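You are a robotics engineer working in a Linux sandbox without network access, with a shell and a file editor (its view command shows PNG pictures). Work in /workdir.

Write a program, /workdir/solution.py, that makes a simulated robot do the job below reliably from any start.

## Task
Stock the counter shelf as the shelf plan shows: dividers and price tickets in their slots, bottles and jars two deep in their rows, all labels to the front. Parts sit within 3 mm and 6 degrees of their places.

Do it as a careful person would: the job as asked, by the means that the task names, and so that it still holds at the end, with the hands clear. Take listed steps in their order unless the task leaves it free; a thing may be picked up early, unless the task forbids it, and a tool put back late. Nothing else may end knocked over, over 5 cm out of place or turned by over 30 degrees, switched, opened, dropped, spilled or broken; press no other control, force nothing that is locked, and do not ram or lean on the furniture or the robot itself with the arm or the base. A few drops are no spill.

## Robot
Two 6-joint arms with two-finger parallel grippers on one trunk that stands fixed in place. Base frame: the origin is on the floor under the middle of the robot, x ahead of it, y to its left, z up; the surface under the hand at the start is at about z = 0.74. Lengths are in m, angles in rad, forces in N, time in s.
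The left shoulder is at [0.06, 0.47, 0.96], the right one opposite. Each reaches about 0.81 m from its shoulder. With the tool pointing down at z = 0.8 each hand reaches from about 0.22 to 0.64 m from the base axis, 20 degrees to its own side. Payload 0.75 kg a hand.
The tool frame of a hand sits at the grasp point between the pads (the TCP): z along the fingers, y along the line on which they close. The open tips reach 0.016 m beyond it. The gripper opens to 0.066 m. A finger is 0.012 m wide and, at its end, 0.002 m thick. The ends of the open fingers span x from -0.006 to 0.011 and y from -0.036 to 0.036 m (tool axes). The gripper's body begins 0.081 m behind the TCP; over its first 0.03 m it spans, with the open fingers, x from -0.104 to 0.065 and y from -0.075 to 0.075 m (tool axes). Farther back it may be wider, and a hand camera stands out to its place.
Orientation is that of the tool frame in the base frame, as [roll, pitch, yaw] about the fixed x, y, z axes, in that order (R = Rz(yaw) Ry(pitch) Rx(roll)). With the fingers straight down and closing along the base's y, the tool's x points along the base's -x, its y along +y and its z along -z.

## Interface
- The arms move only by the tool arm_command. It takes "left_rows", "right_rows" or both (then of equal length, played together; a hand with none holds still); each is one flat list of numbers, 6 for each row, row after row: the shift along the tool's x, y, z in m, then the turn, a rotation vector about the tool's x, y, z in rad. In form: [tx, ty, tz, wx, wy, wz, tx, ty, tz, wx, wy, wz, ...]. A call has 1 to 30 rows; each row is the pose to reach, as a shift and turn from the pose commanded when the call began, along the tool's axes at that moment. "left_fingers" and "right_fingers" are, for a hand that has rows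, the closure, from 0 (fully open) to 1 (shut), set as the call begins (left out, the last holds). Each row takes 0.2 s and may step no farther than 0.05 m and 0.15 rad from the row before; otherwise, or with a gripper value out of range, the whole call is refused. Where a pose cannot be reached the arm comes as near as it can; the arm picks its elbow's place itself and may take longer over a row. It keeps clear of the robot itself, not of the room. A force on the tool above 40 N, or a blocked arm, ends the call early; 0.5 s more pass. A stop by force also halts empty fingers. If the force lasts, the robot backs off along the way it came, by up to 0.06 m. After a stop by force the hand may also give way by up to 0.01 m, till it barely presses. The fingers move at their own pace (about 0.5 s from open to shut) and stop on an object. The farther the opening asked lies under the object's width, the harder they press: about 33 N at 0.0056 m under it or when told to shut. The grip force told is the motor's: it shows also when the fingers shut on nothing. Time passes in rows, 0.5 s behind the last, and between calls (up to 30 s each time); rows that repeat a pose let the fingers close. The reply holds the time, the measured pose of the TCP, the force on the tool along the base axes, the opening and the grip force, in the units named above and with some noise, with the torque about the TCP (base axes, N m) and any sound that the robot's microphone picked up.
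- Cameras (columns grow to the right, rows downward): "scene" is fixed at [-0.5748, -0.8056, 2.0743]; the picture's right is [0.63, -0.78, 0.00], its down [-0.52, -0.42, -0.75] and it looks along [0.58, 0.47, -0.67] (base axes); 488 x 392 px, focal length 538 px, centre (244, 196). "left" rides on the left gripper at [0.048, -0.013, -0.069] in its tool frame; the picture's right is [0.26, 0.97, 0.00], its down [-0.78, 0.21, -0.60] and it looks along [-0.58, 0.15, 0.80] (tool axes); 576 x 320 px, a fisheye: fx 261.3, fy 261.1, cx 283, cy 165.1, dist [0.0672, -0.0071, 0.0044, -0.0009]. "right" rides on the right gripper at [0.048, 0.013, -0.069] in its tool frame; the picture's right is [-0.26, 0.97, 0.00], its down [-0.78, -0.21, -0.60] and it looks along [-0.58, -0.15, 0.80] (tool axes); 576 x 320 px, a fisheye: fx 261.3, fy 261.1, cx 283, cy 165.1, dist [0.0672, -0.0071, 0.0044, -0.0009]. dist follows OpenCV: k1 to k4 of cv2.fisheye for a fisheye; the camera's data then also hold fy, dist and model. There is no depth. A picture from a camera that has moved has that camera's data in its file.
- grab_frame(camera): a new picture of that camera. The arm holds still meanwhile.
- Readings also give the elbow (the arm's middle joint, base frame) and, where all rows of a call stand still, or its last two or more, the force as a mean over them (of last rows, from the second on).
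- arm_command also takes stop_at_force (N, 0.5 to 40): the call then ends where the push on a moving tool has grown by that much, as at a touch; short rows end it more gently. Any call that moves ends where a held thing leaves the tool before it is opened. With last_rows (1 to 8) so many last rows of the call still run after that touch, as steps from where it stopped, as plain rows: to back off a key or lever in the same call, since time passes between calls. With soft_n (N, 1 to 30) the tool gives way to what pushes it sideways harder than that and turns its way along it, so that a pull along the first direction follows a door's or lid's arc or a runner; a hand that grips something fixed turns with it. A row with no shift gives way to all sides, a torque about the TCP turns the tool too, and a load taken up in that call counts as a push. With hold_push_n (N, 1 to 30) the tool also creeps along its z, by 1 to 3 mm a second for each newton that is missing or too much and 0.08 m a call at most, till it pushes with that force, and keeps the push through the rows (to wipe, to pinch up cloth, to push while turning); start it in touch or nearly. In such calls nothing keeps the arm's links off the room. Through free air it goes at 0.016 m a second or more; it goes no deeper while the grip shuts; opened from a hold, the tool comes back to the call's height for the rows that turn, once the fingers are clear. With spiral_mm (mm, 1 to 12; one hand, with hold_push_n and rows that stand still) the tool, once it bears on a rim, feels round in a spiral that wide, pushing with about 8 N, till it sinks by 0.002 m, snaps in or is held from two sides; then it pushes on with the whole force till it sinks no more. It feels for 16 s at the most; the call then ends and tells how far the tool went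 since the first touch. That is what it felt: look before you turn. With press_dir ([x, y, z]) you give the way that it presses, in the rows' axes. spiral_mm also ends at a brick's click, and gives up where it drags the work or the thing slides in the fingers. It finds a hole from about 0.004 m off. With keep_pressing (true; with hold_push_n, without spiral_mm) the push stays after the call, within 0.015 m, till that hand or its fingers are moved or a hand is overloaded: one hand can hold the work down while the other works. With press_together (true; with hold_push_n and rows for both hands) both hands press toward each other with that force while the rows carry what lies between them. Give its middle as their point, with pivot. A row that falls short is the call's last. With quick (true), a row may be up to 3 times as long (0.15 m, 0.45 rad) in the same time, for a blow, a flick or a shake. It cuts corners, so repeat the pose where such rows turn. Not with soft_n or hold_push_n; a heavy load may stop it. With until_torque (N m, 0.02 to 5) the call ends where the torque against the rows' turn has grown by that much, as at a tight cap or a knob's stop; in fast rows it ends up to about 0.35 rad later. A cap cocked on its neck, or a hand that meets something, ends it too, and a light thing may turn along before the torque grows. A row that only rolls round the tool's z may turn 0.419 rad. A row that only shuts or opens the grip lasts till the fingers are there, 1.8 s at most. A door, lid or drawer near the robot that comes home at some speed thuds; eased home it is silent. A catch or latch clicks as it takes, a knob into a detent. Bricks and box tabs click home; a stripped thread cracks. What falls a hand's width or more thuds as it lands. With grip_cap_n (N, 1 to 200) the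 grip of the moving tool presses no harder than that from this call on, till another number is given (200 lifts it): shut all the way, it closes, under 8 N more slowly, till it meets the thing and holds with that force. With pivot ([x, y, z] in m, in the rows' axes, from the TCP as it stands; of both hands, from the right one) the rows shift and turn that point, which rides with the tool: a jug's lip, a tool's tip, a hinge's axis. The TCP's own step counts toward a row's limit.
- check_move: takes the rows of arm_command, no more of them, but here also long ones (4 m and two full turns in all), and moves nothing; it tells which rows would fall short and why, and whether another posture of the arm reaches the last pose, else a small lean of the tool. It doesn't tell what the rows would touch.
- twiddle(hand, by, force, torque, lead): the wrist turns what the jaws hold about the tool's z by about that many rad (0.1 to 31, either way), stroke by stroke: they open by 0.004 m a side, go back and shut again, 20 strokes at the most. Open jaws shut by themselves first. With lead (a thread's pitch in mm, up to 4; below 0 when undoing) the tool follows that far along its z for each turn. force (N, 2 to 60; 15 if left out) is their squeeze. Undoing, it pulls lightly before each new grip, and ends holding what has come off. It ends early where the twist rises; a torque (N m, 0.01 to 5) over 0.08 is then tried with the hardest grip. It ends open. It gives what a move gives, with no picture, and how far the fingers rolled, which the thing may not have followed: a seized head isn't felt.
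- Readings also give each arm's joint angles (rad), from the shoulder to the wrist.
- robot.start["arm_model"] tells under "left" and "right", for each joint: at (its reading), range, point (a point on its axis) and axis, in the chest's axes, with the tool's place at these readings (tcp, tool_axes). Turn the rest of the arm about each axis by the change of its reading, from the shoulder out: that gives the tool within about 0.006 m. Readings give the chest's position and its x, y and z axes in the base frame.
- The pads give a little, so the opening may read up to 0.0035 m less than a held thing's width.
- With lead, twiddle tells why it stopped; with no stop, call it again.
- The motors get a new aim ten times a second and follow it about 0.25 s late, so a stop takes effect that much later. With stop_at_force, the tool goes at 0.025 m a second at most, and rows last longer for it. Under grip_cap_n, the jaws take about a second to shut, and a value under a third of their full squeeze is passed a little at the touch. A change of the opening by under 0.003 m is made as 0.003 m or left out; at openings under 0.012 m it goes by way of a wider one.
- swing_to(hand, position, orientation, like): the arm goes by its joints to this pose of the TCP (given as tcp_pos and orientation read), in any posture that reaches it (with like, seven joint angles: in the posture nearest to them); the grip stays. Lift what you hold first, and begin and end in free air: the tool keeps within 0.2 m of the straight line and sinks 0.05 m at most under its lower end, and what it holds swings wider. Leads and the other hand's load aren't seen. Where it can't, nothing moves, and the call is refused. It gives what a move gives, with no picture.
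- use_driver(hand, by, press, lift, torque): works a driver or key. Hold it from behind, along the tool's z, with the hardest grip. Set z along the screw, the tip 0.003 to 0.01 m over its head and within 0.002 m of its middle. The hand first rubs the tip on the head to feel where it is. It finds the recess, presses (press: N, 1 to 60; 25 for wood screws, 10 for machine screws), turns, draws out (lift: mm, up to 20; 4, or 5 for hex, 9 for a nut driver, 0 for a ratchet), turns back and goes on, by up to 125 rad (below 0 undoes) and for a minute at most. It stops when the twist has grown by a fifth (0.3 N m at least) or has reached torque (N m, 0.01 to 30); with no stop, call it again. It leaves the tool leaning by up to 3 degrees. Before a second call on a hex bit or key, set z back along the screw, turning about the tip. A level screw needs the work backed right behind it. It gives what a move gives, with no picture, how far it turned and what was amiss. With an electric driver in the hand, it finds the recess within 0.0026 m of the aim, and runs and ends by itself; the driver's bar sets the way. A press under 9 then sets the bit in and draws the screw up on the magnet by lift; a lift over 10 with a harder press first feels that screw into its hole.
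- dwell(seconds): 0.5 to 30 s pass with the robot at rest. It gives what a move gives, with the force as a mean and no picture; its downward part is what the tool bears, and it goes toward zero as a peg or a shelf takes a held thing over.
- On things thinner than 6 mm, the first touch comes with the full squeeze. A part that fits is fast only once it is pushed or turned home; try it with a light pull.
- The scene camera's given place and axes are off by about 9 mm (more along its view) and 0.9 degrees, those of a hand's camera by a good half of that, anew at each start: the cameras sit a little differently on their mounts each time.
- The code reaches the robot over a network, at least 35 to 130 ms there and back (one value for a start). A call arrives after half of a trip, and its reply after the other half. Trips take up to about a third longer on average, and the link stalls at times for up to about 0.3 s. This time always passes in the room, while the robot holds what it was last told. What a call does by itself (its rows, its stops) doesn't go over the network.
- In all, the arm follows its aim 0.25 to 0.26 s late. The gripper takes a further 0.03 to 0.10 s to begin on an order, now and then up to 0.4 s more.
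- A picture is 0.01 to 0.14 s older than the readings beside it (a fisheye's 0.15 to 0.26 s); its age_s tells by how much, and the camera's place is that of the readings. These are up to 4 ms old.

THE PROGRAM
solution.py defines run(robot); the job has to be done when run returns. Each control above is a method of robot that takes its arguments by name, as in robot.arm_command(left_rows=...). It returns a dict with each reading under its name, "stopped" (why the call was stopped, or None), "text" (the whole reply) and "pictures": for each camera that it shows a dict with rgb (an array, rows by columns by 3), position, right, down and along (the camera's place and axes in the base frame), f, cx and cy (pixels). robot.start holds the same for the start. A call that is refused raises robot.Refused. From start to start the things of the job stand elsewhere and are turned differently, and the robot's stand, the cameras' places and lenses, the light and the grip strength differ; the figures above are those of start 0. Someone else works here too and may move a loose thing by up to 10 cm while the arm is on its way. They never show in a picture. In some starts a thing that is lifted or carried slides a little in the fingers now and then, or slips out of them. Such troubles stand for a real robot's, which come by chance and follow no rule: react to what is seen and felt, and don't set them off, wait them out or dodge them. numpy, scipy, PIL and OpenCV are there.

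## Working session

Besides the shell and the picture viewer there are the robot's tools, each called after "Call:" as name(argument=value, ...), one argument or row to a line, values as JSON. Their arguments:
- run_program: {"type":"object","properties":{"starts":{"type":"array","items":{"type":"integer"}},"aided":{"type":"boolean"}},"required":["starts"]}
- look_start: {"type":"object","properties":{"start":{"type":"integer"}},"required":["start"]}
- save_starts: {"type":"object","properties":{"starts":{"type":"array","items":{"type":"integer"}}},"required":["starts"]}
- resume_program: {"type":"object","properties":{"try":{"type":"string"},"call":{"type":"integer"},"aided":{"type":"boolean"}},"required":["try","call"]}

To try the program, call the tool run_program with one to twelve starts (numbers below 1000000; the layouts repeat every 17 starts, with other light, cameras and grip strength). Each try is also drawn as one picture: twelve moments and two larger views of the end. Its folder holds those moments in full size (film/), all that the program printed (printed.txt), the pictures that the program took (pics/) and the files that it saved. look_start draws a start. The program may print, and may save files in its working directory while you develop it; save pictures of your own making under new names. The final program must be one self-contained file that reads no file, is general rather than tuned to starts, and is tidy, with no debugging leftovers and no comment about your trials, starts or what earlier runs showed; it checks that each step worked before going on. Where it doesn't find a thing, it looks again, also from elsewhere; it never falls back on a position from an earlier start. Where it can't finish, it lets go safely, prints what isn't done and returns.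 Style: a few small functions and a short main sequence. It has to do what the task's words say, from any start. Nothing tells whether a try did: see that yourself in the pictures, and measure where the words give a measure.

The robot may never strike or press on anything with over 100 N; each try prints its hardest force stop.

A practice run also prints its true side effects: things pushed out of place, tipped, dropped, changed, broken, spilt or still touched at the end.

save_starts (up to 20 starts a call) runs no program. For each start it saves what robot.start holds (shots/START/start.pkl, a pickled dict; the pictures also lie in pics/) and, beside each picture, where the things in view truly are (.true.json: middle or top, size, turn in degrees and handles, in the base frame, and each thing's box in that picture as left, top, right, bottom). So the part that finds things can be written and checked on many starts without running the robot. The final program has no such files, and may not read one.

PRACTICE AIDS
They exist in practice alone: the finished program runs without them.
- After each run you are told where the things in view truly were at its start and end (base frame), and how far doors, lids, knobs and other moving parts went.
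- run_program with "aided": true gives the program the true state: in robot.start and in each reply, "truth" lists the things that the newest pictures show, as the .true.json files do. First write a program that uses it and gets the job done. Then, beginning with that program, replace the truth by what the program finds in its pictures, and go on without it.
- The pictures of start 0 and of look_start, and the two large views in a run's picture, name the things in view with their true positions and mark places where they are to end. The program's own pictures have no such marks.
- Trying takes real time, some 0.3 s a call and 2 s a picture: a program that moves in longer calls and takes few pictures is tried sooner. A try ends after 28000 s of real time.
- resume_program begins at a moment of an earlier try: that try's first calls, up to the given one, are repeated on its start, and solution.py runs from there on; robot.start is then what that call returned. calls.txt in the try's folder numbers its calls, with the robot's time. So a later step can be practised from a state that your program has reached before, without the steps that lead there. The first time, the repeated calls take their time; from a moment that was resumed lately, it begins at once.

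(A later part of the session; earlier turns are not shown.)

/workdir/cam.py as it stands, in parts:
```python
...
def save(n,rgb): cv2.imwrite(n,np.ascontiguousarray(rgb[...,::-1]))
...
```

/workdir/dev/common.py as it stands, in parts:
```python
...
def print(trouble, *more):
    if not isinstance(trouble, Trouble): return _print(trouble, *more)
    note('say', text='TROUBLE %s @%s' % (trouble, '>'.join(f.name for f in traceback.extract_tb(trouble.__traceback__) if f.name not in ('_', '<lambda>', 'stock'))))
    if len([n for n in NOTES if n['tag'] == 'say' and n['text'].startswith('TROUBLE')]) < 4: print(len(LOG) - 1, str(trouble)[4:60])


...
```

Call:
run_program(
  starts=[250,251,252,253,254,255,256,257,258,259,260,261],
)

```text
start 250: the program ran to its end; ended at 1852 s after 777 calls; force stops 0; side effects: none; picture: runs/034_start250/film.png
truly, at the start (base frame, m): shelf divider middle [0.457, 0.368, 0.778], turned -6.0 degrees; shelf divider middle [0.454, 0.33, 0.778], turned -6.0 degrees; shelf divider middle [0.45, 0.293, 0.778], turned -6.0 degrees; shelf divider middle [0.446, 0.255, 0.778], turned -6.0 degrees; herb price ticket middle [0.385, 0.125, 0.772], turned -97.0 degrees; cheese price ticket middle [0.375, 0.043, 0.772], turned -97.0 degrees; coriander price ticket middle [0.365, -0.039, 0.772], turned -97.0 degrees; tandoori price ticket middle [0.355, -0.122, 0.772], turned -97.0 degrees; coriander sauce bottle middle [0.638, 0.324, 0.842], turned -71.0 degrees; coriander sauce bottle middle [0.617, 0.251, 0.842], turned -116.0 degrees; coriander sauce bottle middle [0.711, 0.303, 0.842], turned -156.0 degrees; coriander sauce bottle middle [0.69, 0.23, 0.842], turned -86.0 degrees; herb dip jar middle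 [0.421, -0.321, 0.788], turned -142.0 degrees; tandoori dip jar middle [0.389, -0.399, 0.788], turned -97.0 degrees; cheese dip jar middle [0.5, -0.354, 0.788], turned -72.0 degrees; herb dip jar middle [0.468, -0.432, 0.788], turned -107.0 degrees
truly, at the end (base frame, m): shelf divider middle [0.57, -0.145, 0.788], turned -180.0 degrees; shelf divider middle [0.57, -0.065, 0.788], turned 180.0 degrees; shelf divider middle [0.57, 0.015, 0.788], turned 0.0 degrees; shelf divider middle [0.57, 0.095, 0.788], turned 0.0 degrees; herb price ticket middle [0.49, -0.105, 0.794], turned -90.0 degrees; cheese price ticket middle [0.49, -0.185, 0.794], turned -90.0 degrees; coriander price ticket middle [0.49, 0.095, 0.794], turned -90.0 degrees; tandoori price ticket middle [0.49, -0.025, 0.794], turned -90.0 degrees; coriander sauce bottle middle [0.605, 0.134, 0.868], turned -90.0 degrees; coriander sauce bottle middle [0.607, 0.055, 0.868], turned -90.0 degrees; coriander sauce bottle middle [0.535, 0.135, 0.868], turned -89.0 degrees; coriander sauce bottle middle [0.535, 0.056, 0.868], turned -91.0 degrees; herb dip jar middle [0.606, -0.106, 0.814], turned -90.0 degrees; tandoori dip jar middle [0.606, -0.025, 0.814], turned -90.0 degrees; cheese dip jar middle [0.605, -0.185, 0.814], turned -88.0 degrees; herb dip jar middle [0.535, -0.104, 0.814], turned -90.0 degrees
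the right arm has stopped: stopped in row 14 (right hand): the held thing left the tool; the commanded pose is now the measured one

start 251: the program ran to its end; ended at 1416 s after 611 calls; force stops 0; side effects: none; picture: runs/034_start251/film.png
truly, at the start (base frame, m): shelf divider middle [0.366, 0.269, 0.778], turned 9.0 degrees; shelf divider middle [0.372, 0.231, 0.778], turned 9.0 degrees; shelf divider middle [0.378, 0.194, 0.778], turned 9.0 degrees; shelf divider middle [0.384, 0.156, 0.778], turned 9.0 degrees; herb price ticket middle [0.309, 0.054, 0.772], turned -92.0 degrees; cheese price ticket middle [0.307, -0.028, 0.772], turned -92.0 degrees; coriander price ticket middle [0.305, -0.111, 0.772], turned -92.0 degrees; tandoori price ticket middle [0.302, -0.194, 0.772], turned -92.0 degrees; coriander sauce bottle middle [0.611, 0.286, 0.842], turned -71.0 degrees; coriander sauce bottle middle [0.59, 0.213, 0.842], turned -116.0 degrees; coriander sauce bottle middle [0.684, 0.264, 0.842], turned -156.0 degrees; coriander sauce bottle middle [0.662, 0.191, 0.842], turned -86.0 degrees; herb dip jar middle [0.467, -0.373, 0.788], turned -141.0 degrees; tandoori dip jar middle [0.437, -0.451, 0.788], turned -96.0 degrees; cheese dip jar middle [0.546, -0.403, 0.788], turned -71.0 degrees; herb dip jar middle [0.516, -0.481, 0.788], turned -106.0 degrees
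truly, at the end (base frame, m): shelf divider middle [0.52, 0.045, 0.788], turned 0.0 degrees; shelf divider middle [0.52, -0.035, 0.788], turned 0.0 degrees; shelf divider middle [0.521, -0.115, 0.788], turned -180.0 degrees; shelf divider middle [0.521, -0.195, 0.788], turned -180.0 degrees; herb price ticket middle [0.44, -0.154, 0.794], turned -90.0 degrees; cheese price ticket middle [0.44, -0.234, 0.794], turned -90.0 degrees; coriander price ticket middle [0.44, 0.045, 0.794], turned -90.0 degrees; tandoori price ticket middle [0.44, -0.074, 0.794], turned -90.0 degrees; coriander sauce bottle middle [0.555, 0.086, 0.868], turned -91.0 degrees; coriander sauce bottle middle [0.555, 0.005, 0.868], turned -91.0 degrees; coriander sauce bottle middle [0.485, 0.085, 0.868], turned -89.0 degrees; coriander sauce bottle middle [0.486, 0.007, 0.868], turned -90.0 degrees; herb dip jar middle [0.555, -0.155, 0.814], turned -91.0 degrees; tandoori dip jar middle [0.556, -0.075, 0.814], turned -91.0 degrees; cheese dip jar middle [0.557, -0.235, 0.814], turned -90.0 degrees; herb dip jar middle [0.486, -0.154, 0.814], turned -91.0 degrees

start 252: the program ran to its end; ended at 1892 s after 769 calls; force stops 0; side effects: none; picture: runs/034_start252/film.png
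truly, at the start (base frame, m): shelf divider middle [0.429, 0.357, 0.778], turned -23.0 degrees; shelf divider middle [0.414, 0.322, 0.778], turned -23.0 degrees; shelf divider middle [0.399, 0.287, 0.778], turned -23.0 degrees; shelf divider middle [0.384, 0.252, 0.778], turned -23.0 degrees; herb price ticket middle [0.356, 0.114, 0.772], turned -83.0 degrees; cheese price ticket middle [0.366, 0.031, 0.772], turned -83.0 degrees; coriander price ticket middle [0.376, -0.051, 0.772], turned -83.0 degrees; tandoori price ticket middle [0.386, -0.134, 0.772], turned -83.0 degrees; coriander sauce bottle middle [0.642, 0.346, 0.842], turned -68.0 degrees; coriander sauce bottle middle [0.625, 0.272, 0.842], turned -113.0 degrees; coriander sauce bottle middle [0.716, 0.329, 0.842], turned -153.0 degrees; coriander sauce bottle middle [0.699, 0.255, 0.842], turned -83.0 degrees; herb dip jar middle [0.356, -0.365, 0.788], turned -110.0 degrees; tandoori dip jar middle [0.371, -0.448, 0.788], turned -65.0 degrees; cheese dip jar middle [0.44, -0.35, 0.788], turned -40.0 degrees; herb dip jar middle [0.455, -0.432, 0.788], turned -75.0 degrees
truly, at the end (base frame, m): shelf divider middle [0.52, -0.145, 0.788], turned 180.0 degrees; shelf divider middle [0.52, -0.065, 0.788], turned -180.0 degrees; shelf divider middle [0.52, 0.015, 0.788], turned -180.0 degrees; shelf divider middle [0.52, 0.095, 0.788], turned -180.0 degrees; herb price ticket middle [0.44, -0.105, 0.794], turned -90.0 degrees; cheese price ticket middle [0.44, -0.185, 0.794], turned -90.0 degrees; coriander price ticket middle [0.44, 0.095, 0.794], turned -90.0 degrees; tandoori price ticket middle [0.44, -0.025, 0.794], turned -90.0 degrees; coriander sauce bottle middle [0.554, 0.137, 0.868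], turned -90.0 degrees; coriander sauce bottle middle [0.555, 0.056, 0.868], turned -90.0 degrees; coriander sauce bottle middle [0.484, 0.135, 0.868], turned -89.0 degrees; coriander sauce bottle middle [0.485, 0.056, 0.868], turned -91.0 degrees; herb dip jar middle [0.556, -0.104, 0.814], turned -92.0 degrees; tandoori dip jar middle [0.556, -0.025, 0.814], turned -89.0 degrees; cheese dip jar middle [0.556, -0.184, 0.814], turned -90.0 degrees; herb dip jar middle [0.485, -0.105, 0.814], turned -91.0 degrees
the left arm has stopped: stopped in row 6 (left hand): the held thing left the tool; the commanded pose is now the measured one

start 253: the program ran to its end; ended at 1413 s after 596 calls; force stops 0; side effects: none; picture: runs/034_start253/film.png
truly, at the start (base frame, m): shelf divider middle [0.343, 0.463, 0.778], turned 2.0 degrees; shelf divider middle [0.344, 0.425, 0.778], turned 2.0 degrees; shelf divider middle [0.346, 0.387, 0.778], turned 2.0 degrees; shelf divider middle [0.347, 0.349, 0.778], turned 2.0 degrees; herb price ticket middle [0.319, 0.151, 0.772], turned -76.0 degrees; cheese price ticket middle [0.34, 0.071, 0.772], turned -76.0 degrees; coriander price ticket middle [0.361, -0.01, 0.772], turned -76.0 degrees; tandoori price ticket middle [0.381, -0.09, 0.772], turned -76.0 degrees; coriander sauce bottle middle [0.504, 0.432, 0.842], turned -53.0 degrees; coriander sauce bottle middle [0.506, 0.356, 0.842], turned -98.0 degrees; coriander sauce bottle middle [0.58, 0.434, 0.842], turned -138.0 degrees; coriander sauce bottle middle [0.582, 0.358, 0.842], turned -68.0 degrees; herb dip jar middle [0.415, -0.23, 0.788], turned -122.0 degrees; tandoori dip jar middle [0.412, -0.314, 0.788], turned -77.0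 degrees; cheese dip jar middle [0.5, -0.233, 0.788], turned -52.0 degrees; herb dip jar middle [0.497, -0.317, 0.788], turned -87.0 degrees
truly, at the end (base frame, m): shelf divider middle [0.52, 0.195, 0.788], turned 0.0 degrees; shelf divider middle [0.52, 0.115, 0.788], turned -180.0 degrees; shelf divider middle [0.52, 0.035, 0.788], turned 0.0 degrees; shelf divider middle [0.52, -0.045, 0.788], turned 180.0 degrees; herb price ticket middle [0.44, -0.005, 0.794], turned -90.0 degrees; cheese price ticket middle [0.44, -0.085, 0.794], turned -90.0 degrees; coriander price ticket middle [0.44, 0.195, 0.794], turned -90.0 degrees; tandoori price ticket middle [0.44, 0.075, 0.794], turned -90.0 degrees; coriander sauce bottle middle [0.557, 0.155, 0.868], turned -90.0 degrees; coriander sauce bottle middle [0.554, 0.236, 0.868], turned -90.0 degrees; coriander sauce bottle middle [0.484, 0.154, 0.868], turned -89.0 degrees; coriander sauce bottle middle [0.486, 0.235, 0.868], turned -88.0 degrees; herb dip jar middle [0.555, -0.006, 0.814], turned -89.0 degrees; tandoori dip jar middle [0.557, 0.075, 0.814], turned -90.0 degrees; cheese dip jar middle [0.555, -0.085, 0.814], turned -90.0 degrees; herb dip jar middle [0.485, -0.004, 0.814], turned -89.0 degrees

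start 254: the program ran to its end; ended at 1648 s after 705 calls; force stops 0; side effects: none; picture: runs/034_start254/film.png
truly, at the start (base frame, m): shelf divider middle [0.346, 0.282, 0.778], turned -3.0 degrees; shelf divider middle [0.344, 0.244, 0.778], turned -3.0 degrees; shelf divider middle [0.343, 0.207, 0.778], turned -3.0 degrees; shelf divider middle [0.341, 0.169, 0.778], turned -3.0 degrees; herb price ticket middle [0.327, 0.082, 0.772], turned -87.0 degrees; cheese price ticket middle [0.332, -0.001, 0.772], turned -87.0 degrees; coriander price ticket middle [0.337, -0.084, 0.772], turned -87.0 degrees; tandoori price ticket middle [0.342, -0.167, 0.772], turned -87.0 degrees; coriander sauce bottle middle [0.5, 0.302, 0.842], turned -50.0 degrees; coriander sauce bottle middle [0.507, 0.226, 0.842], turned -95.0 degrees; coriander sauce bottle middle [0.576, 0.309, 0.842], turned -135.0 degrees; coriander sauce bottle middle [0.582, 0.233, 0.842], turned -65.0 degrees; herb dip jar middle [0.324, -0.418, 0.788], turned -105.0 degrees; tandoori dip jar middle [0.346, -0.499, 0.788], turned -60.0 degrees; cheese dip jar middle [0.406, -0.396, 0.788], turned -35.0 degrees; herb dip jar middle [0.428, -0.477, 0.788], turned -70.0 degrees
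truly, at the end (base frame, m): shelf divider middle [0.52, -0.195, 0.788], turned -180.0 degrees; shelf divider middle [0.52, -0.115, 0.788], turned 180.0 degrees; shelf divider middle [0.52, -0.035, 0.788], turned 0.0 degrees; shelf divider middle [0.52, 0.045, 0.788], turned 180.0 degrees; herb price ticket middle [0.44, -0.155, 0.794], turned -90.0 degrees; cheese price ticket middle [0.44, -0.235, 0.794], turned -90.0 degrees; coriander price ticket middle [0.44, 0.045, 0.794], turned -90.0 degrees; tandoori price ticket middle [0.44, -0.075, 0.794], turned -90.0 degrees; coriander sauce bottle middle [0.555, 0.005, 0.868], turned -91.0 degrees; coriander sauce bottle middle [0.556, 0.086, 0.868], turned -90.0 degrees; coriander sauce bottle middle [0.486, 0.006, 0.868], turned -89.0 degrees; coriander sauce bottle middle [0.485, 0.085, 0.868], turned -90.0 degrees; herb dip jar middle [0.556, -0.156, 0.814], turned -91.0 degrees; tandoori dip jar middle [0.555, -0.076, 0.814], turned -90.0 degrees; cheese dip jar middle [0.556, -0.235, 0.814], turned -90.0 degrees; herb dip jar middle [0.485, -0.155, 0.814], turned -91.0 degrees

start 255: the program ran to its end; ended at 1743 s after 744 calls; force stops 0; side effects: none; picture: runs/034_start255/film.png
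truly, at the start (base frame, m): shelf divider middle [0.411, 0.341, 0.778], turned 13.0 degrees; shelf divider middle [0.42, 0.304, 0.778], turned 13.0 degrees; shelf divider middle [0.429, 0.267, 0.778], turned 13.0 degrees; shelf divider middle [0.437, 0.23, 0.778], turned 13.0 degrees; herb price ticket middle [0.378, 0.078, 0.772], turned -98.0 degrees; cheese price ticket middle [0.366, -0.004, 0.772], turned -98.0 degrees; coriander price ticket middle [0.354, -0.087, 0.772], turned -98.0 degrees; tandoori price ticket middle [0.343, -0.169, 0.772], turned -98.0 degrees; coriander sauce bottle middle [0.619, 0.32, 0.842], turned -69.0 degrees; coriander sauce bottle middle [0.6, 0.247, 0.842], turned -114.0 degrees; coriander sauce bottle middle [0.692, 0.301, 0.842], turned -154.0 degrees; coriander sauce bottle middle [0.673, 0.228, 0.842], turned -84.0 degrees; herb dip jar middle [0.382, -0.296, 0.788], turned -136.0 degrees; tandoori dip jar middle [0.359, -0.377, 0.788], turned -91.0 degrees; cheese dip jar middle [0.464, -0.319, 0.788], turned -66.0 degrees; herb dip jar middle [0.441, -0.4, 0.788], turned -101.0 degrees
truly, at the end (base frame, m): shelf divider middle [0.52, 0.095, 0.788], turned -180.0 degrees; shelf divider middle [0.52, 0.015, 0.788], turned 0.0 degrees; shelf divider middle [0.52, -0.065, 0.788], turned 180.0 degrees; shelf divider middle [0.52, -0.145, 0.788], turned 180.0 degrees; herb price ticket middle [0.44, -0.105, 0.794], turned -90.0 degrees; cheese price ticket middle [0.44, -0.185, 0.794], turned -90.0 degrees; coriander price ticket middle [0.44, 0.095, 0.794], turned -90.0 degrees; tandoori price ticket middle [0.44, -0.025, 0.794], turned -90.0 degrees; coriander sauce bottle middle [0.554, 0.134, 0.868], turned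 -91.0 degrees; coriander sauce bottle middle [0.555, 0.054, 0.868], turned -90.0 degrees; coriander sauce bottle middle [0.485, 0.135, 0.868], turned -89.0 degrees; coriander sauce bottle middle [0.485, 0.055, 0.868], turned -89.0 degrees; herb dip jar middle [0.555, -0.106, 0.814], turned -90.0 degrees; tandoori dip jar middle [0.556, -0.024, 0.814], turned -88.0 degrees; cheese dip jar middle [0.556, -0.185, 0.814], turned -91.0 degrees; herb dip jar middle [0.485, -0.106, 0.814], turned -90.0 degrees
the left arm has stopped: stopped in row 9 (left hand): the held thing left the tool; the commanded pose is now the measured one
the right arm has stopped: stopped in row 10 (right hand): the held thing left the tool; the commanded pose is now the measured one

start 256: the program ran to its end; ended at 1359 s after 590 calls; force stops 0; side effects: none; picture: runs/034_start256/film.png
truly, at the start (base frame, m): shelf divider middle [0.355, 0.382, 0.778], turned 5.0 degrees; shelf divider middle [0.358, 0.344, 0.778], turned 5.0 degrees; shelf divider middle [0.361, 0.307, 0.778], turned 5.0 degrees; shelf divider middle [0.364, 0.269, 0.778], turned 5.0 degrees; herb price ticket middle [0.297, 0.141, 0.772], turned -92.0 degrees; cheese price ticket middle [0.295, 0.058, 0.772], turned -92.0 degrees; coriander price ticket middle [0.293, -0.025, 0.772], turned -92.0 degrees; tandoori price ticket middle [0.291, -0.108, 0.772], turned -92.0 degrees; coriander sauce bottle middle [0.584, 0.395, 0.842], turned -51.0 degrees; coriander sauce bottle middle [0.589, 0.319, 0.842], turned -96.0 degrees; coriander sauce bottle middle [0.659, 0.4, 0.842], turned -136.0 degrees; coriander sauce bottle middle [0.665, 0.325, 0.842], turned -66.0 degrees; herb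 dip jar middle [0.36, -0.272, 0.788], turned -126.0 degrees; tandoori dip jar middle [0.352, -0.355, 0.788], turned -81.0 degrees; cheese dip jar middle [0.445, -0.281, 0.788], turned -56.0 degrees; herb dip jar middle [0.436, -0.364, 0.788], turned -91.0 degrees
truly, at the end (base frame, m): shelf divider middle [0.52, 0.145, 0.788], turned -180.0 degrees; shelf divider middle [0.52, 0.065, 0.788], turned -180.0 degrees; shelf divider middle [0.52, -0.015, 0.788], turned 0.0 degrees; shelf divider middle [0.52, -0.095, 0.788], turned 180.0 degrees; herb price ticket middle [0.44, -0.055, 0.794], turned -90.0 degrees; cheese price ticket middle [0.44, -0.135, 0.794], turned -90.0 degrees; coriander price ticket middle [0.44, 0.145, 0.794], turned -90.0 degrees; tandoori price ticket middle [0.44, 0.025, 0.794], turned -90.0 degrees; coriander sauce bottle middle [0.556, 0.104, 0.868], turned -91.0 degrees; coriander sauce bottle middle [0.555, 0.185, 0.868], turned -90.0 degrees; coriander sauce bottle middle [0.485, 0.103, 0.868], turned -88.0 degrees; coriander sauce bottle middle [0.485, 0.185, 0.868], turned -90.0 degrees; herb dip jar middle [0.556, -0.056, 0.814], turned -91.0 degrees; tandoori dip jar middle [0.556, 0.025, 0.814], turned -90.0 degrees; cheese dip jar middle [0.555, -0.135, 0.814], turned -90.0 degrees; herb dip jar middle [0.485, -0.055, 0.814], turned -90.0 degrees

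start 257: the program ran to its end; ended at 1679 s after 709 calls; force stops 0; side effects: none; picture: runs/034_start257/film.png
truly, at the start (base frame, m): shelf divider middle [0.362, 0.271, 0.778], turned -6.0 degrees; shelf divider middle [0.358, 0.233, 0.778], turned -6.0 degrees; shelf divider middle [0.354, 0.195, 0.778], turned -6.0 degrees; shelf divider middle [0.35, 0.158, 0.778], turned -6.0 degrees; herb price ticket middle [0.359, -0.047, 0.772], turned -90.0 degrees; cheese price ticket middle [0.359, -0.13, 0.772], turned -90.0 degrees; coriander price ticket middle [0.358, -0.213, 0.772], turned -90.0 degrees; tandoori price ticket middle [0.358, -0.296, 0.772], turned -90.0 degrees; coriander sauce bottle middle [0.614, 0.132, 0.842], turned -22.0 degrees; coriander sauce bottle middle [0.656, 0.068, 0.842], turned -67.0 degrees; coriander sauce bottle middle [0.678, 0.174, 0.842], turned -107.0 degrees; coriander sauce bottle middle [0.72, 0.11, 0.842], turned -37.0 degrees; herb dip jar middle [0.405, -0.482, 0.788], turned -104.0 degrees; tandoori dip jar middle [0.427, -0.563, 0.788], turned -59.0 degrees; cheese dip jar middle [0.487, -0.46, 0.788], turned -34.0 degrees; herb dip jar middle [0.509, -0.54, 0.788], turned -69.0 degrees
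truly, at the end (base frame, m): shelf divider middle [0.521, -0.244, 0.788], turned -180.0 degrees; shelf divider middle [0.521, -0.164, 0.788], turned -180.0 degrees; shelf divider middle [0.521, -0.085, 0.788], turned -180.0 degrees; shelf divider middle [0.52, -0.005, 0.788], turned 0.0 degrees; herb price ticket middle [0.44, -0.205, 0.794], turned -90.0 degrees; cheese price ticket middle [0.44, -0.284, 0.794], turned -90.0 degrees; coriander price ticket middle [0.44, -0.005, 0.794], turned -90.0 degrees; tandoori price ticket middle [0.44, -0.124, 0.794], turned -90.0 degrees; coriander sauce bottle middle [0.554, -0.045, 0.868], turned -91.0 degrees; coriander sauce bottle middle [0.557, 0.036, 0.868], turned -90.0 degrees; coriander sauce bottle middle [0.485, -0.044, 0.868], turned -90.0 degrees; coriander sauce bottle middle [0.487, 0.036, 0.868], turned -90.0 degrees; herb dip jar middle [0.555, -0.205, 0.814], turned -90.0 degrees; tandoori dip jar middle [0.557, -0.124, 0.814], turned -91.0 degrees; cheese dip jar middle [0.556, -0.286, 0.814], turned -90.0 degrees; herb dip jar middle [0.485, -0.205, 0.814], turned -89.0 degrees

start 258: the program ran to its end; ended at 1425 s after 611 calls; force stops 0; side effects: none; picture: runs/034_start258/film.png
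truly, at the start (base frame, m): shelf divider middle [0.418, 0.457, 0.778], turned 0.0 degrees; shelf divider middle [0.417, 0.419, 0.778], turned 0.0 degrees; shelf divider middle [0.417, 0.381, 0.778], turned 0.0 degrees; shelf divider middle [0.417, 0.343, 0.778], turned 0.0 degrees; herb price ticket middle [0.309, 0.169, 0.772], turned -75.0 degrees; cheese price ticket middle [0.329, 0.088, 0.772], turned -75.0 degrees; coriander price ticket middle [0.35, 0.008, 0.772], turned -75.0 degrees; tandoori price ticket middle [0.371, -0.072, 0.772], turned -75.0 degrees; coriander sauce bottle middle [0.565, 0.456, 0.842], turned -63.0 degrees; coriander sauce bottle middle [0.555, 0.381, 0.842], turned -108.0 degrees; coriander sauce bottle middle [0.64, 0.446, 0.842], turned -148.0 degrees; coriander sauce bottle middle [0.63, 0.371, 0.842], turned -78.0 degrees; herb dip jar middle [0.407, -0.211, 0.788], turned -139.0 degrees; tandoori dip jar middle [0.379, -0.29, 0.788], turned -94.0 degrees; cheese dip jar middle [0.487, -0.239, 0.788], turned -69.0 degrees; herb dip jar middle [0.459, -0.318, 0.788], turned -104.0 degrees
truly, at the end (base frame, m): shelf divider middle [0.52, 0.035, 0.788], turned 0.0 degrees; shelf divider middle [0.52, -0.045, 0.788], turned -180.0 degrees; shelf divider middle [0.52, 0.115, 0.788], turned 0.0 degrees; shelf divider middle [0.52, 0.195, 0.788], turned 0.0 degrees; herb price ticket middle [0.44, -0.005, 0.794], turned -90.0 degrees; cheese price ticket middle [0.44, -0.085, 0.794], turned -90.0 degrees; coriander price ticket middle [0.44, 0.195, 0.794], turned -90.0 degrees; tandoori price ticket middle [0.44, 0.075, 0.794], turned -90.0 degrees; coriander sauce bottle middle [0.555, 0.235, 0.868], turned -90.0 degrees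; coriander sauce bottle middle [0.555, 0.154, 0.868], turned -90.0 degrees; coriander sauce bottle middle [0.485, 0.234, 0.868], turned -90.0 degrees; coriander sauce bottle middle [0.485, 0.154, 0.868], turned -90.0 degrees; herb dip jar middle [0.555, -0.005, 0.814], turned -90.0 degrees; tandoori dip jar middle [0.557, 0.075, 0.814], turned -90.0 degrees; cheese dip jar middle [0.556, -0.084, 0.814], turned -90.0 degrees; herb dip jar middle [0.486, -0.005, 0.814], turned -91.0 degrees

start 259: the program ran to its end; ended at 1922 s after 804 calls; force stops 0; side effects: none; picture: runs/034_start259/film.png
truly, at the start (base frame, m): shelf divider middle [0.391, 0.252, 0.778], turned 2.0 degrees; shelf divider middle [0.393, 0.214, 0.778], turned 2.0 degrees; shelf divider middle [0.394, 0.176, 0.778], turned 2.0 degrees; shelf divider middle [0.396, 0.138, 0.778], turned 2.0 degrees; herb price ticket middle [0.35, -0.027, 0.772], turned -89.0 degrees; cheese price ticket middle [0.351, -0.11, 0.772], turned -89.0 degrees; coriander price ticket middle [0.352, -0.193, 0.772], turned -89.0 degrees; tandoori price ticket middle [0.353, -0.276, 0.772], turned -89.0 degrees; coriander sauce bottle middle [0.565, 0.231, 0.842], turned -66.0 degrees; coriander sauce bottle middle [0.55, 0.157, 0.842], turned -111.0 degrees; coriander sauce bottle middle [0.639, 0.216, 0.842], turned -151.0 degrees; coriander sauce bottle middle [0.624, 0.142, 0.842], turned -81.0 degrees; herb dip jar middle [0.505, -0.405, 0.788], turned -143.0 degrees; tandoori dip jar middle [0.472, -0.482, 0.788], turned -98.0 degrees; cheese dip jar middle [0.583, -0.438, 0.788], turned -73.0 degrees; herb dip jar middle [0.55, -0.515, 0.788], turned -108.0 degrees
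truly, at the end (base frame, m): shelf divider middle [0.57, -0.005, 0.788], turned 0.0 degrees; shelf divider middle [0.571, -0.084, 0.788], turned -180.0 degrees; shelf divider middle [0.57, -0.165, 0.788], turned -180.0 degrees; shelf divider middle [0.571, -0.244, 0.788], turned -180.0 degrees; herb price ticket middle [0.49, -0.204, 0.794], turned -90.0 degrees; cheese price ticket middle [0.49, -0.285, 0.794], turned -90.0 degrees; coriander price ticket middle [0.49, -0.005, 0.794], turned -90.0 degrees; tandoori price ticket middle [0.49, -0.124, 0.794], turned -90.0 degrees; coriander sauce bottle middle [0.606, 0.036, 0.868], turned -91.0 degrees; coriander sauce bottle middle [0.607, -0.045, 0.868], turned -90.0 degrees; coriander sauce bottle middle [0.535, 0.035, 0.868], turned -90.0 degrees; coriander sauce bottle middle [0.534, -0.044, 0.868], turned -91.0 degrees; herb dip jar middle [0.605, -0.206, 0.814], turned -92.0 degrees; tandoori dip jar middle [0.605, -0.124, 0.814], turned -93.0 degrees; cheese dip jar middle [0.606, -0.285, 0.814], turned -90.0 degrees; herb dip jar middle [0.536, -0.204, 0.814], turned -89.0 degrees

start 260: the program ran to its end; ended at 1431 s after 582 calls; force stops 0; side effects: none; picture: runs/034_start260/film.png
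truly, at the start (base frame, m): shelf divider middle [0.359, 0.473, 0.778], turned 14.0 degrees; shelf divider middle [0.368, 0.436, 0.778], turned 14.0 degrees; shelf divider middle [0.377, 0.399, 0.778], turned 14.0 degrees; shelf divider middle [0.386, 0.362, 0.778], turned 14.0 degrees; herb price ticket middle [0.331, 0.188, 0.772], turned -96.0 degrees; cheese price ticket middle [0.323, 0.105, 0.772], turned -96.0 degrees; coriander price ticket middle [0.314, 0.023, 0.772], turned -96.0 degrees; tandoori price ticket middle [0.306, -0.06, 0.772], turned -96.0 degrees; coriander sauce bottle middle [0.576, 0.44, 0.842], turned -78.0 degrees; coriander sauce bottle middle [0.546, 0.37, 0.842], turned -123.0 degrees; coriander sauce bottle middle [0.646, 0.41, 0.842], turned -163.0 degrees; coriander sauce bottle middle [0.616, 0.34, 0.842], turned -93.0 degrees; herb dip jar middle [0.382, -0.301, 0.788], turned -99.0 degrees; tandoori dip jar middle [0.412, -0.379, 0.788], turned -54.0 degrees; cheese dip jar middle [0.462, -0.27, 0.788], turned -29.0 degrees; herb dip jar middle [0.492, -0.349, 0.788], turned -64.0 degrees
truly, at the end (base frame, m): shelf divider middle [0.52, 0.195, 0.788], turned -180.0 degrees; shelf divider middle [0.52, 0.115, 0.788], turned 180.0 degrees; shelf divider middle [0.52, 0.035, 0.788], turned -180.0 degrees; shelf divider middle [0.52, -0.045, 0.788], turned 0.0 degrees; herb price ticket middle [0.44, -0.005, 0.794], turned -90.0 degrees; cheese price ticket middle [0.44, -0.085, 0.794], turned -90.0 degrees; coriander price ticket middle [0.44, 0.195, 0.794], turned -90.0 degrees; tandoori price ticket middle [0.44, 0.075, 0.794], turned -90.0 degrees; coriander sauce bottle middle [0.553, 0.234, 0.868], turned -90.0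 degrees; coriander sauce bottle middle [0.554, 0.154, 0.868], turned -90.0 degrees; coriander sauce bottle middle [0.485, 0.233, 0.868], turned -90.0 degrees; coriander sauce bottle middle [0.486, 0.156, 0.868], turned -89.0 degrees; herb dip jar middle [0.555, -0.005, 0.814], turned -90.0 degrees; tandoori dip jar middle [0.555, 0.075, 0.814], turned -90.0 degrees; cheese dip jar middle [0.556, -0.084, 0.814], turned -90.0 degrees; herb dip jar middle [0.485, -0.005, 0.814], turned -91.0 degrees

start 261: the program ran to its end; ended at 1462 s after 626 calls; force stops 0; side effects: none; picture: runs/034_start261/film.png
truly, at the start (base frame, m): shelf divider middle [0.388, 0.369, 0.778], turned -24.0 degrees; shelf divider middle [0.373, 0.335, 0.778], turned -24.0 degrees; shelf divider middle [0.358, 0.3, 0.778], turned -24.0 degrees; shelf divider middle [0.343, 0.265, 0.778], turned -24.0 degrees; herb price ticket middle [0.362, 0.09, 0.772], turned -99.0 degrees; cheese price ticket middle [0.349, 0.008, 0.772], turned -99.0 degrees; coriander price ticket middle [0.336, -0.074, 0.772], turned -99.0 degrees; tandoori price ticket middle [0.322, -0.156, 0.772], turned -99.0 degrees; coriander sauce bottle middle [0.56, 0.379, 0.842], turned -74.0 degrees; coriander sauce bottle middle [0.536, 0.307, 0.842], turned -119.0 degrees; coriander sauce bottle middle [0.632, 0.354, 0.842], turned -159.0 degrees; coriander sauce bottle middle [0.608, 0.282, 0.842], turned -89.0 degrees; herb dip jar middle [0.438, -0.288, 0.788], turned -133.0 degrees; tandoori dip jar middle [0.419, -0.37, 0.788], turned -88.0 degrees; cheese dip jar middle [0.521, -0.308, 0.788], turned -63.0 degrees; herb dip jar middle [0.502, -0.39, 0.788], turned -98.0 degrees
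truly, at the end (base frame, m): shelf divider middle [0.52, -0.095, 0.788], turned -180.0 degrees; shelf divider middle [0.52, -0.015, 0.788], turned 180.0 degrees; shelf divider middle [0.52, 0.065, 0.788], turned -180.0 degrees; shelf divider middle [0.52, 0.145, 0.788], turned -180.0 degrees; herb price ticket middle [0.44, -0.055, 0.794], turned -90.0 degrees; cheese price ticket middle [0.44, -0.135, 0.794], turned -90.0 degrees; coriander price ticket middle [0.44, 0.145, 0.794], turned -90.0 degrees; tandoori price ticket middle [0.44, 0.025, 0.794], turned -90.0 degrees; coriander sauce bottle middle [0.555, 0.185, 0.868], turned -91.0 degrees; coriander sauce bottle middle [0.554, 0.105, 0.868], turned -90.0 degrees; coriander sauce bottle middle [0.485, 0.184, 0.868], turned -87.0 degrees; coriander sauce bottle middle [0.485, 0.104, 0.868], turned -90.0 degrees; herb dip jar middle [0.555, -0.055, 0.814], turned -91.0 degrees; tandoori dip jar middle [0.556, 0.025, 0.814], turned -91.0 degrees; cheese dip jar middle [0.555, -0.134, 0.814], turned -91.0 degrees; herb dip jar middle [0.486, -0.055, 0.814], turned -89.0 degrees
```

```bash
cd /workdir; ls runs/034_start250 runs/034_start250/film | head -40; python3 -c "
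from PIL import Image
im=Image.open('runs/034_start250/film.png'); print(im.size)"
```

```text
runs/034_start250:
calls.txt
film
film.png
pics
printed.txt
solution.py

runs/034_start250/film:
00_0s.png
01_61s.png
02_109s.png
03_188s.png
04_304s.png
05_422s.png
06_662s.png
07_862s.png
08_1064s.png
09_1318s.png
10_1546s.png
11_1852s.png
(1280, 1000)
```

View /workdir/runs/034_start255/film.png

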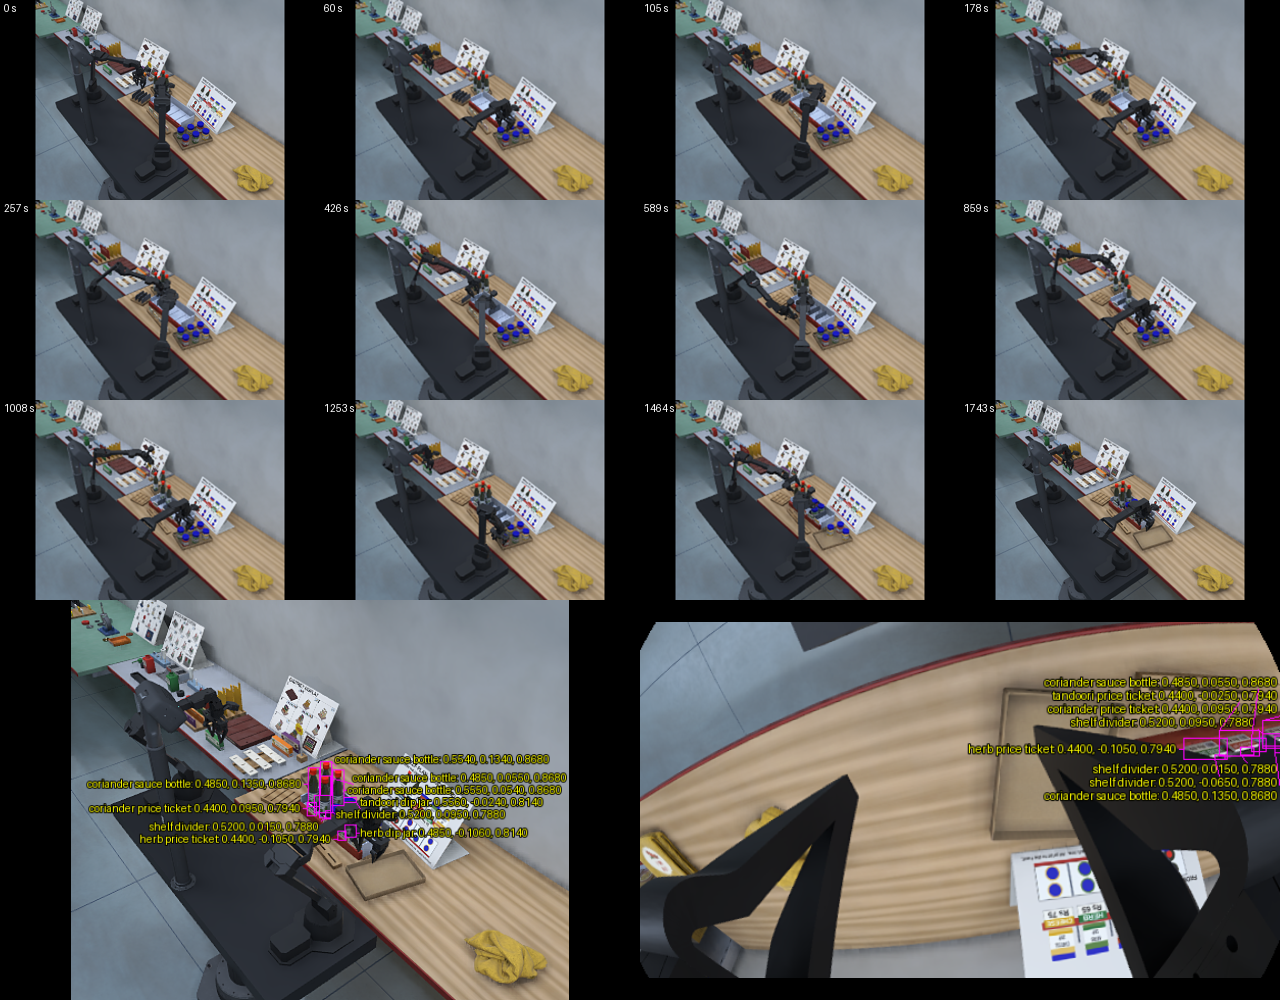

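```bash
cd /workdir && ls runs/034_start255/pics | tail -12 && cat > tmp/endm.py <<'E'
import sys,glob,os
from PIL import Image, ImageDraw
runs=sorted(glob.glob('runs/'+sys.argv[1]))
k=int(sys.argv[2]) if len(sys.argv)>2 else 1
ims=[]
for r in runs:
    p=sorted(glob.glob(r+'/pics/*right*.png')+glob.glob(r+'/pics/*right*.jpg'),key=lambda f:int(os.path.basename(f).split('_')[0]))
    im=Image.open(p[-k]).convert('RGB'); ImageDraw.Draw(im).text((5,5),r[5:]+' '+os.path.basename(p[-k]),fill=(255,255,0)); ims.append(im)
W=3;H=(len(ims)+2)//3
M=Image.new('RGB',(576*W,320*H))
for i,im in enumerate(ims): M.paste(im,(576*(i%W),320*(i//W)))
M.save('tmp/a.png')
E
python3 tmp/endm.py '034_*' 1
```

```text
792_left.json
792_left.png
794_left.json
794_left.png
797_right.json
797_right.png
799_right.json
799_right.png
802_right.json
802_right.png
805_right.json
805_right.png
```

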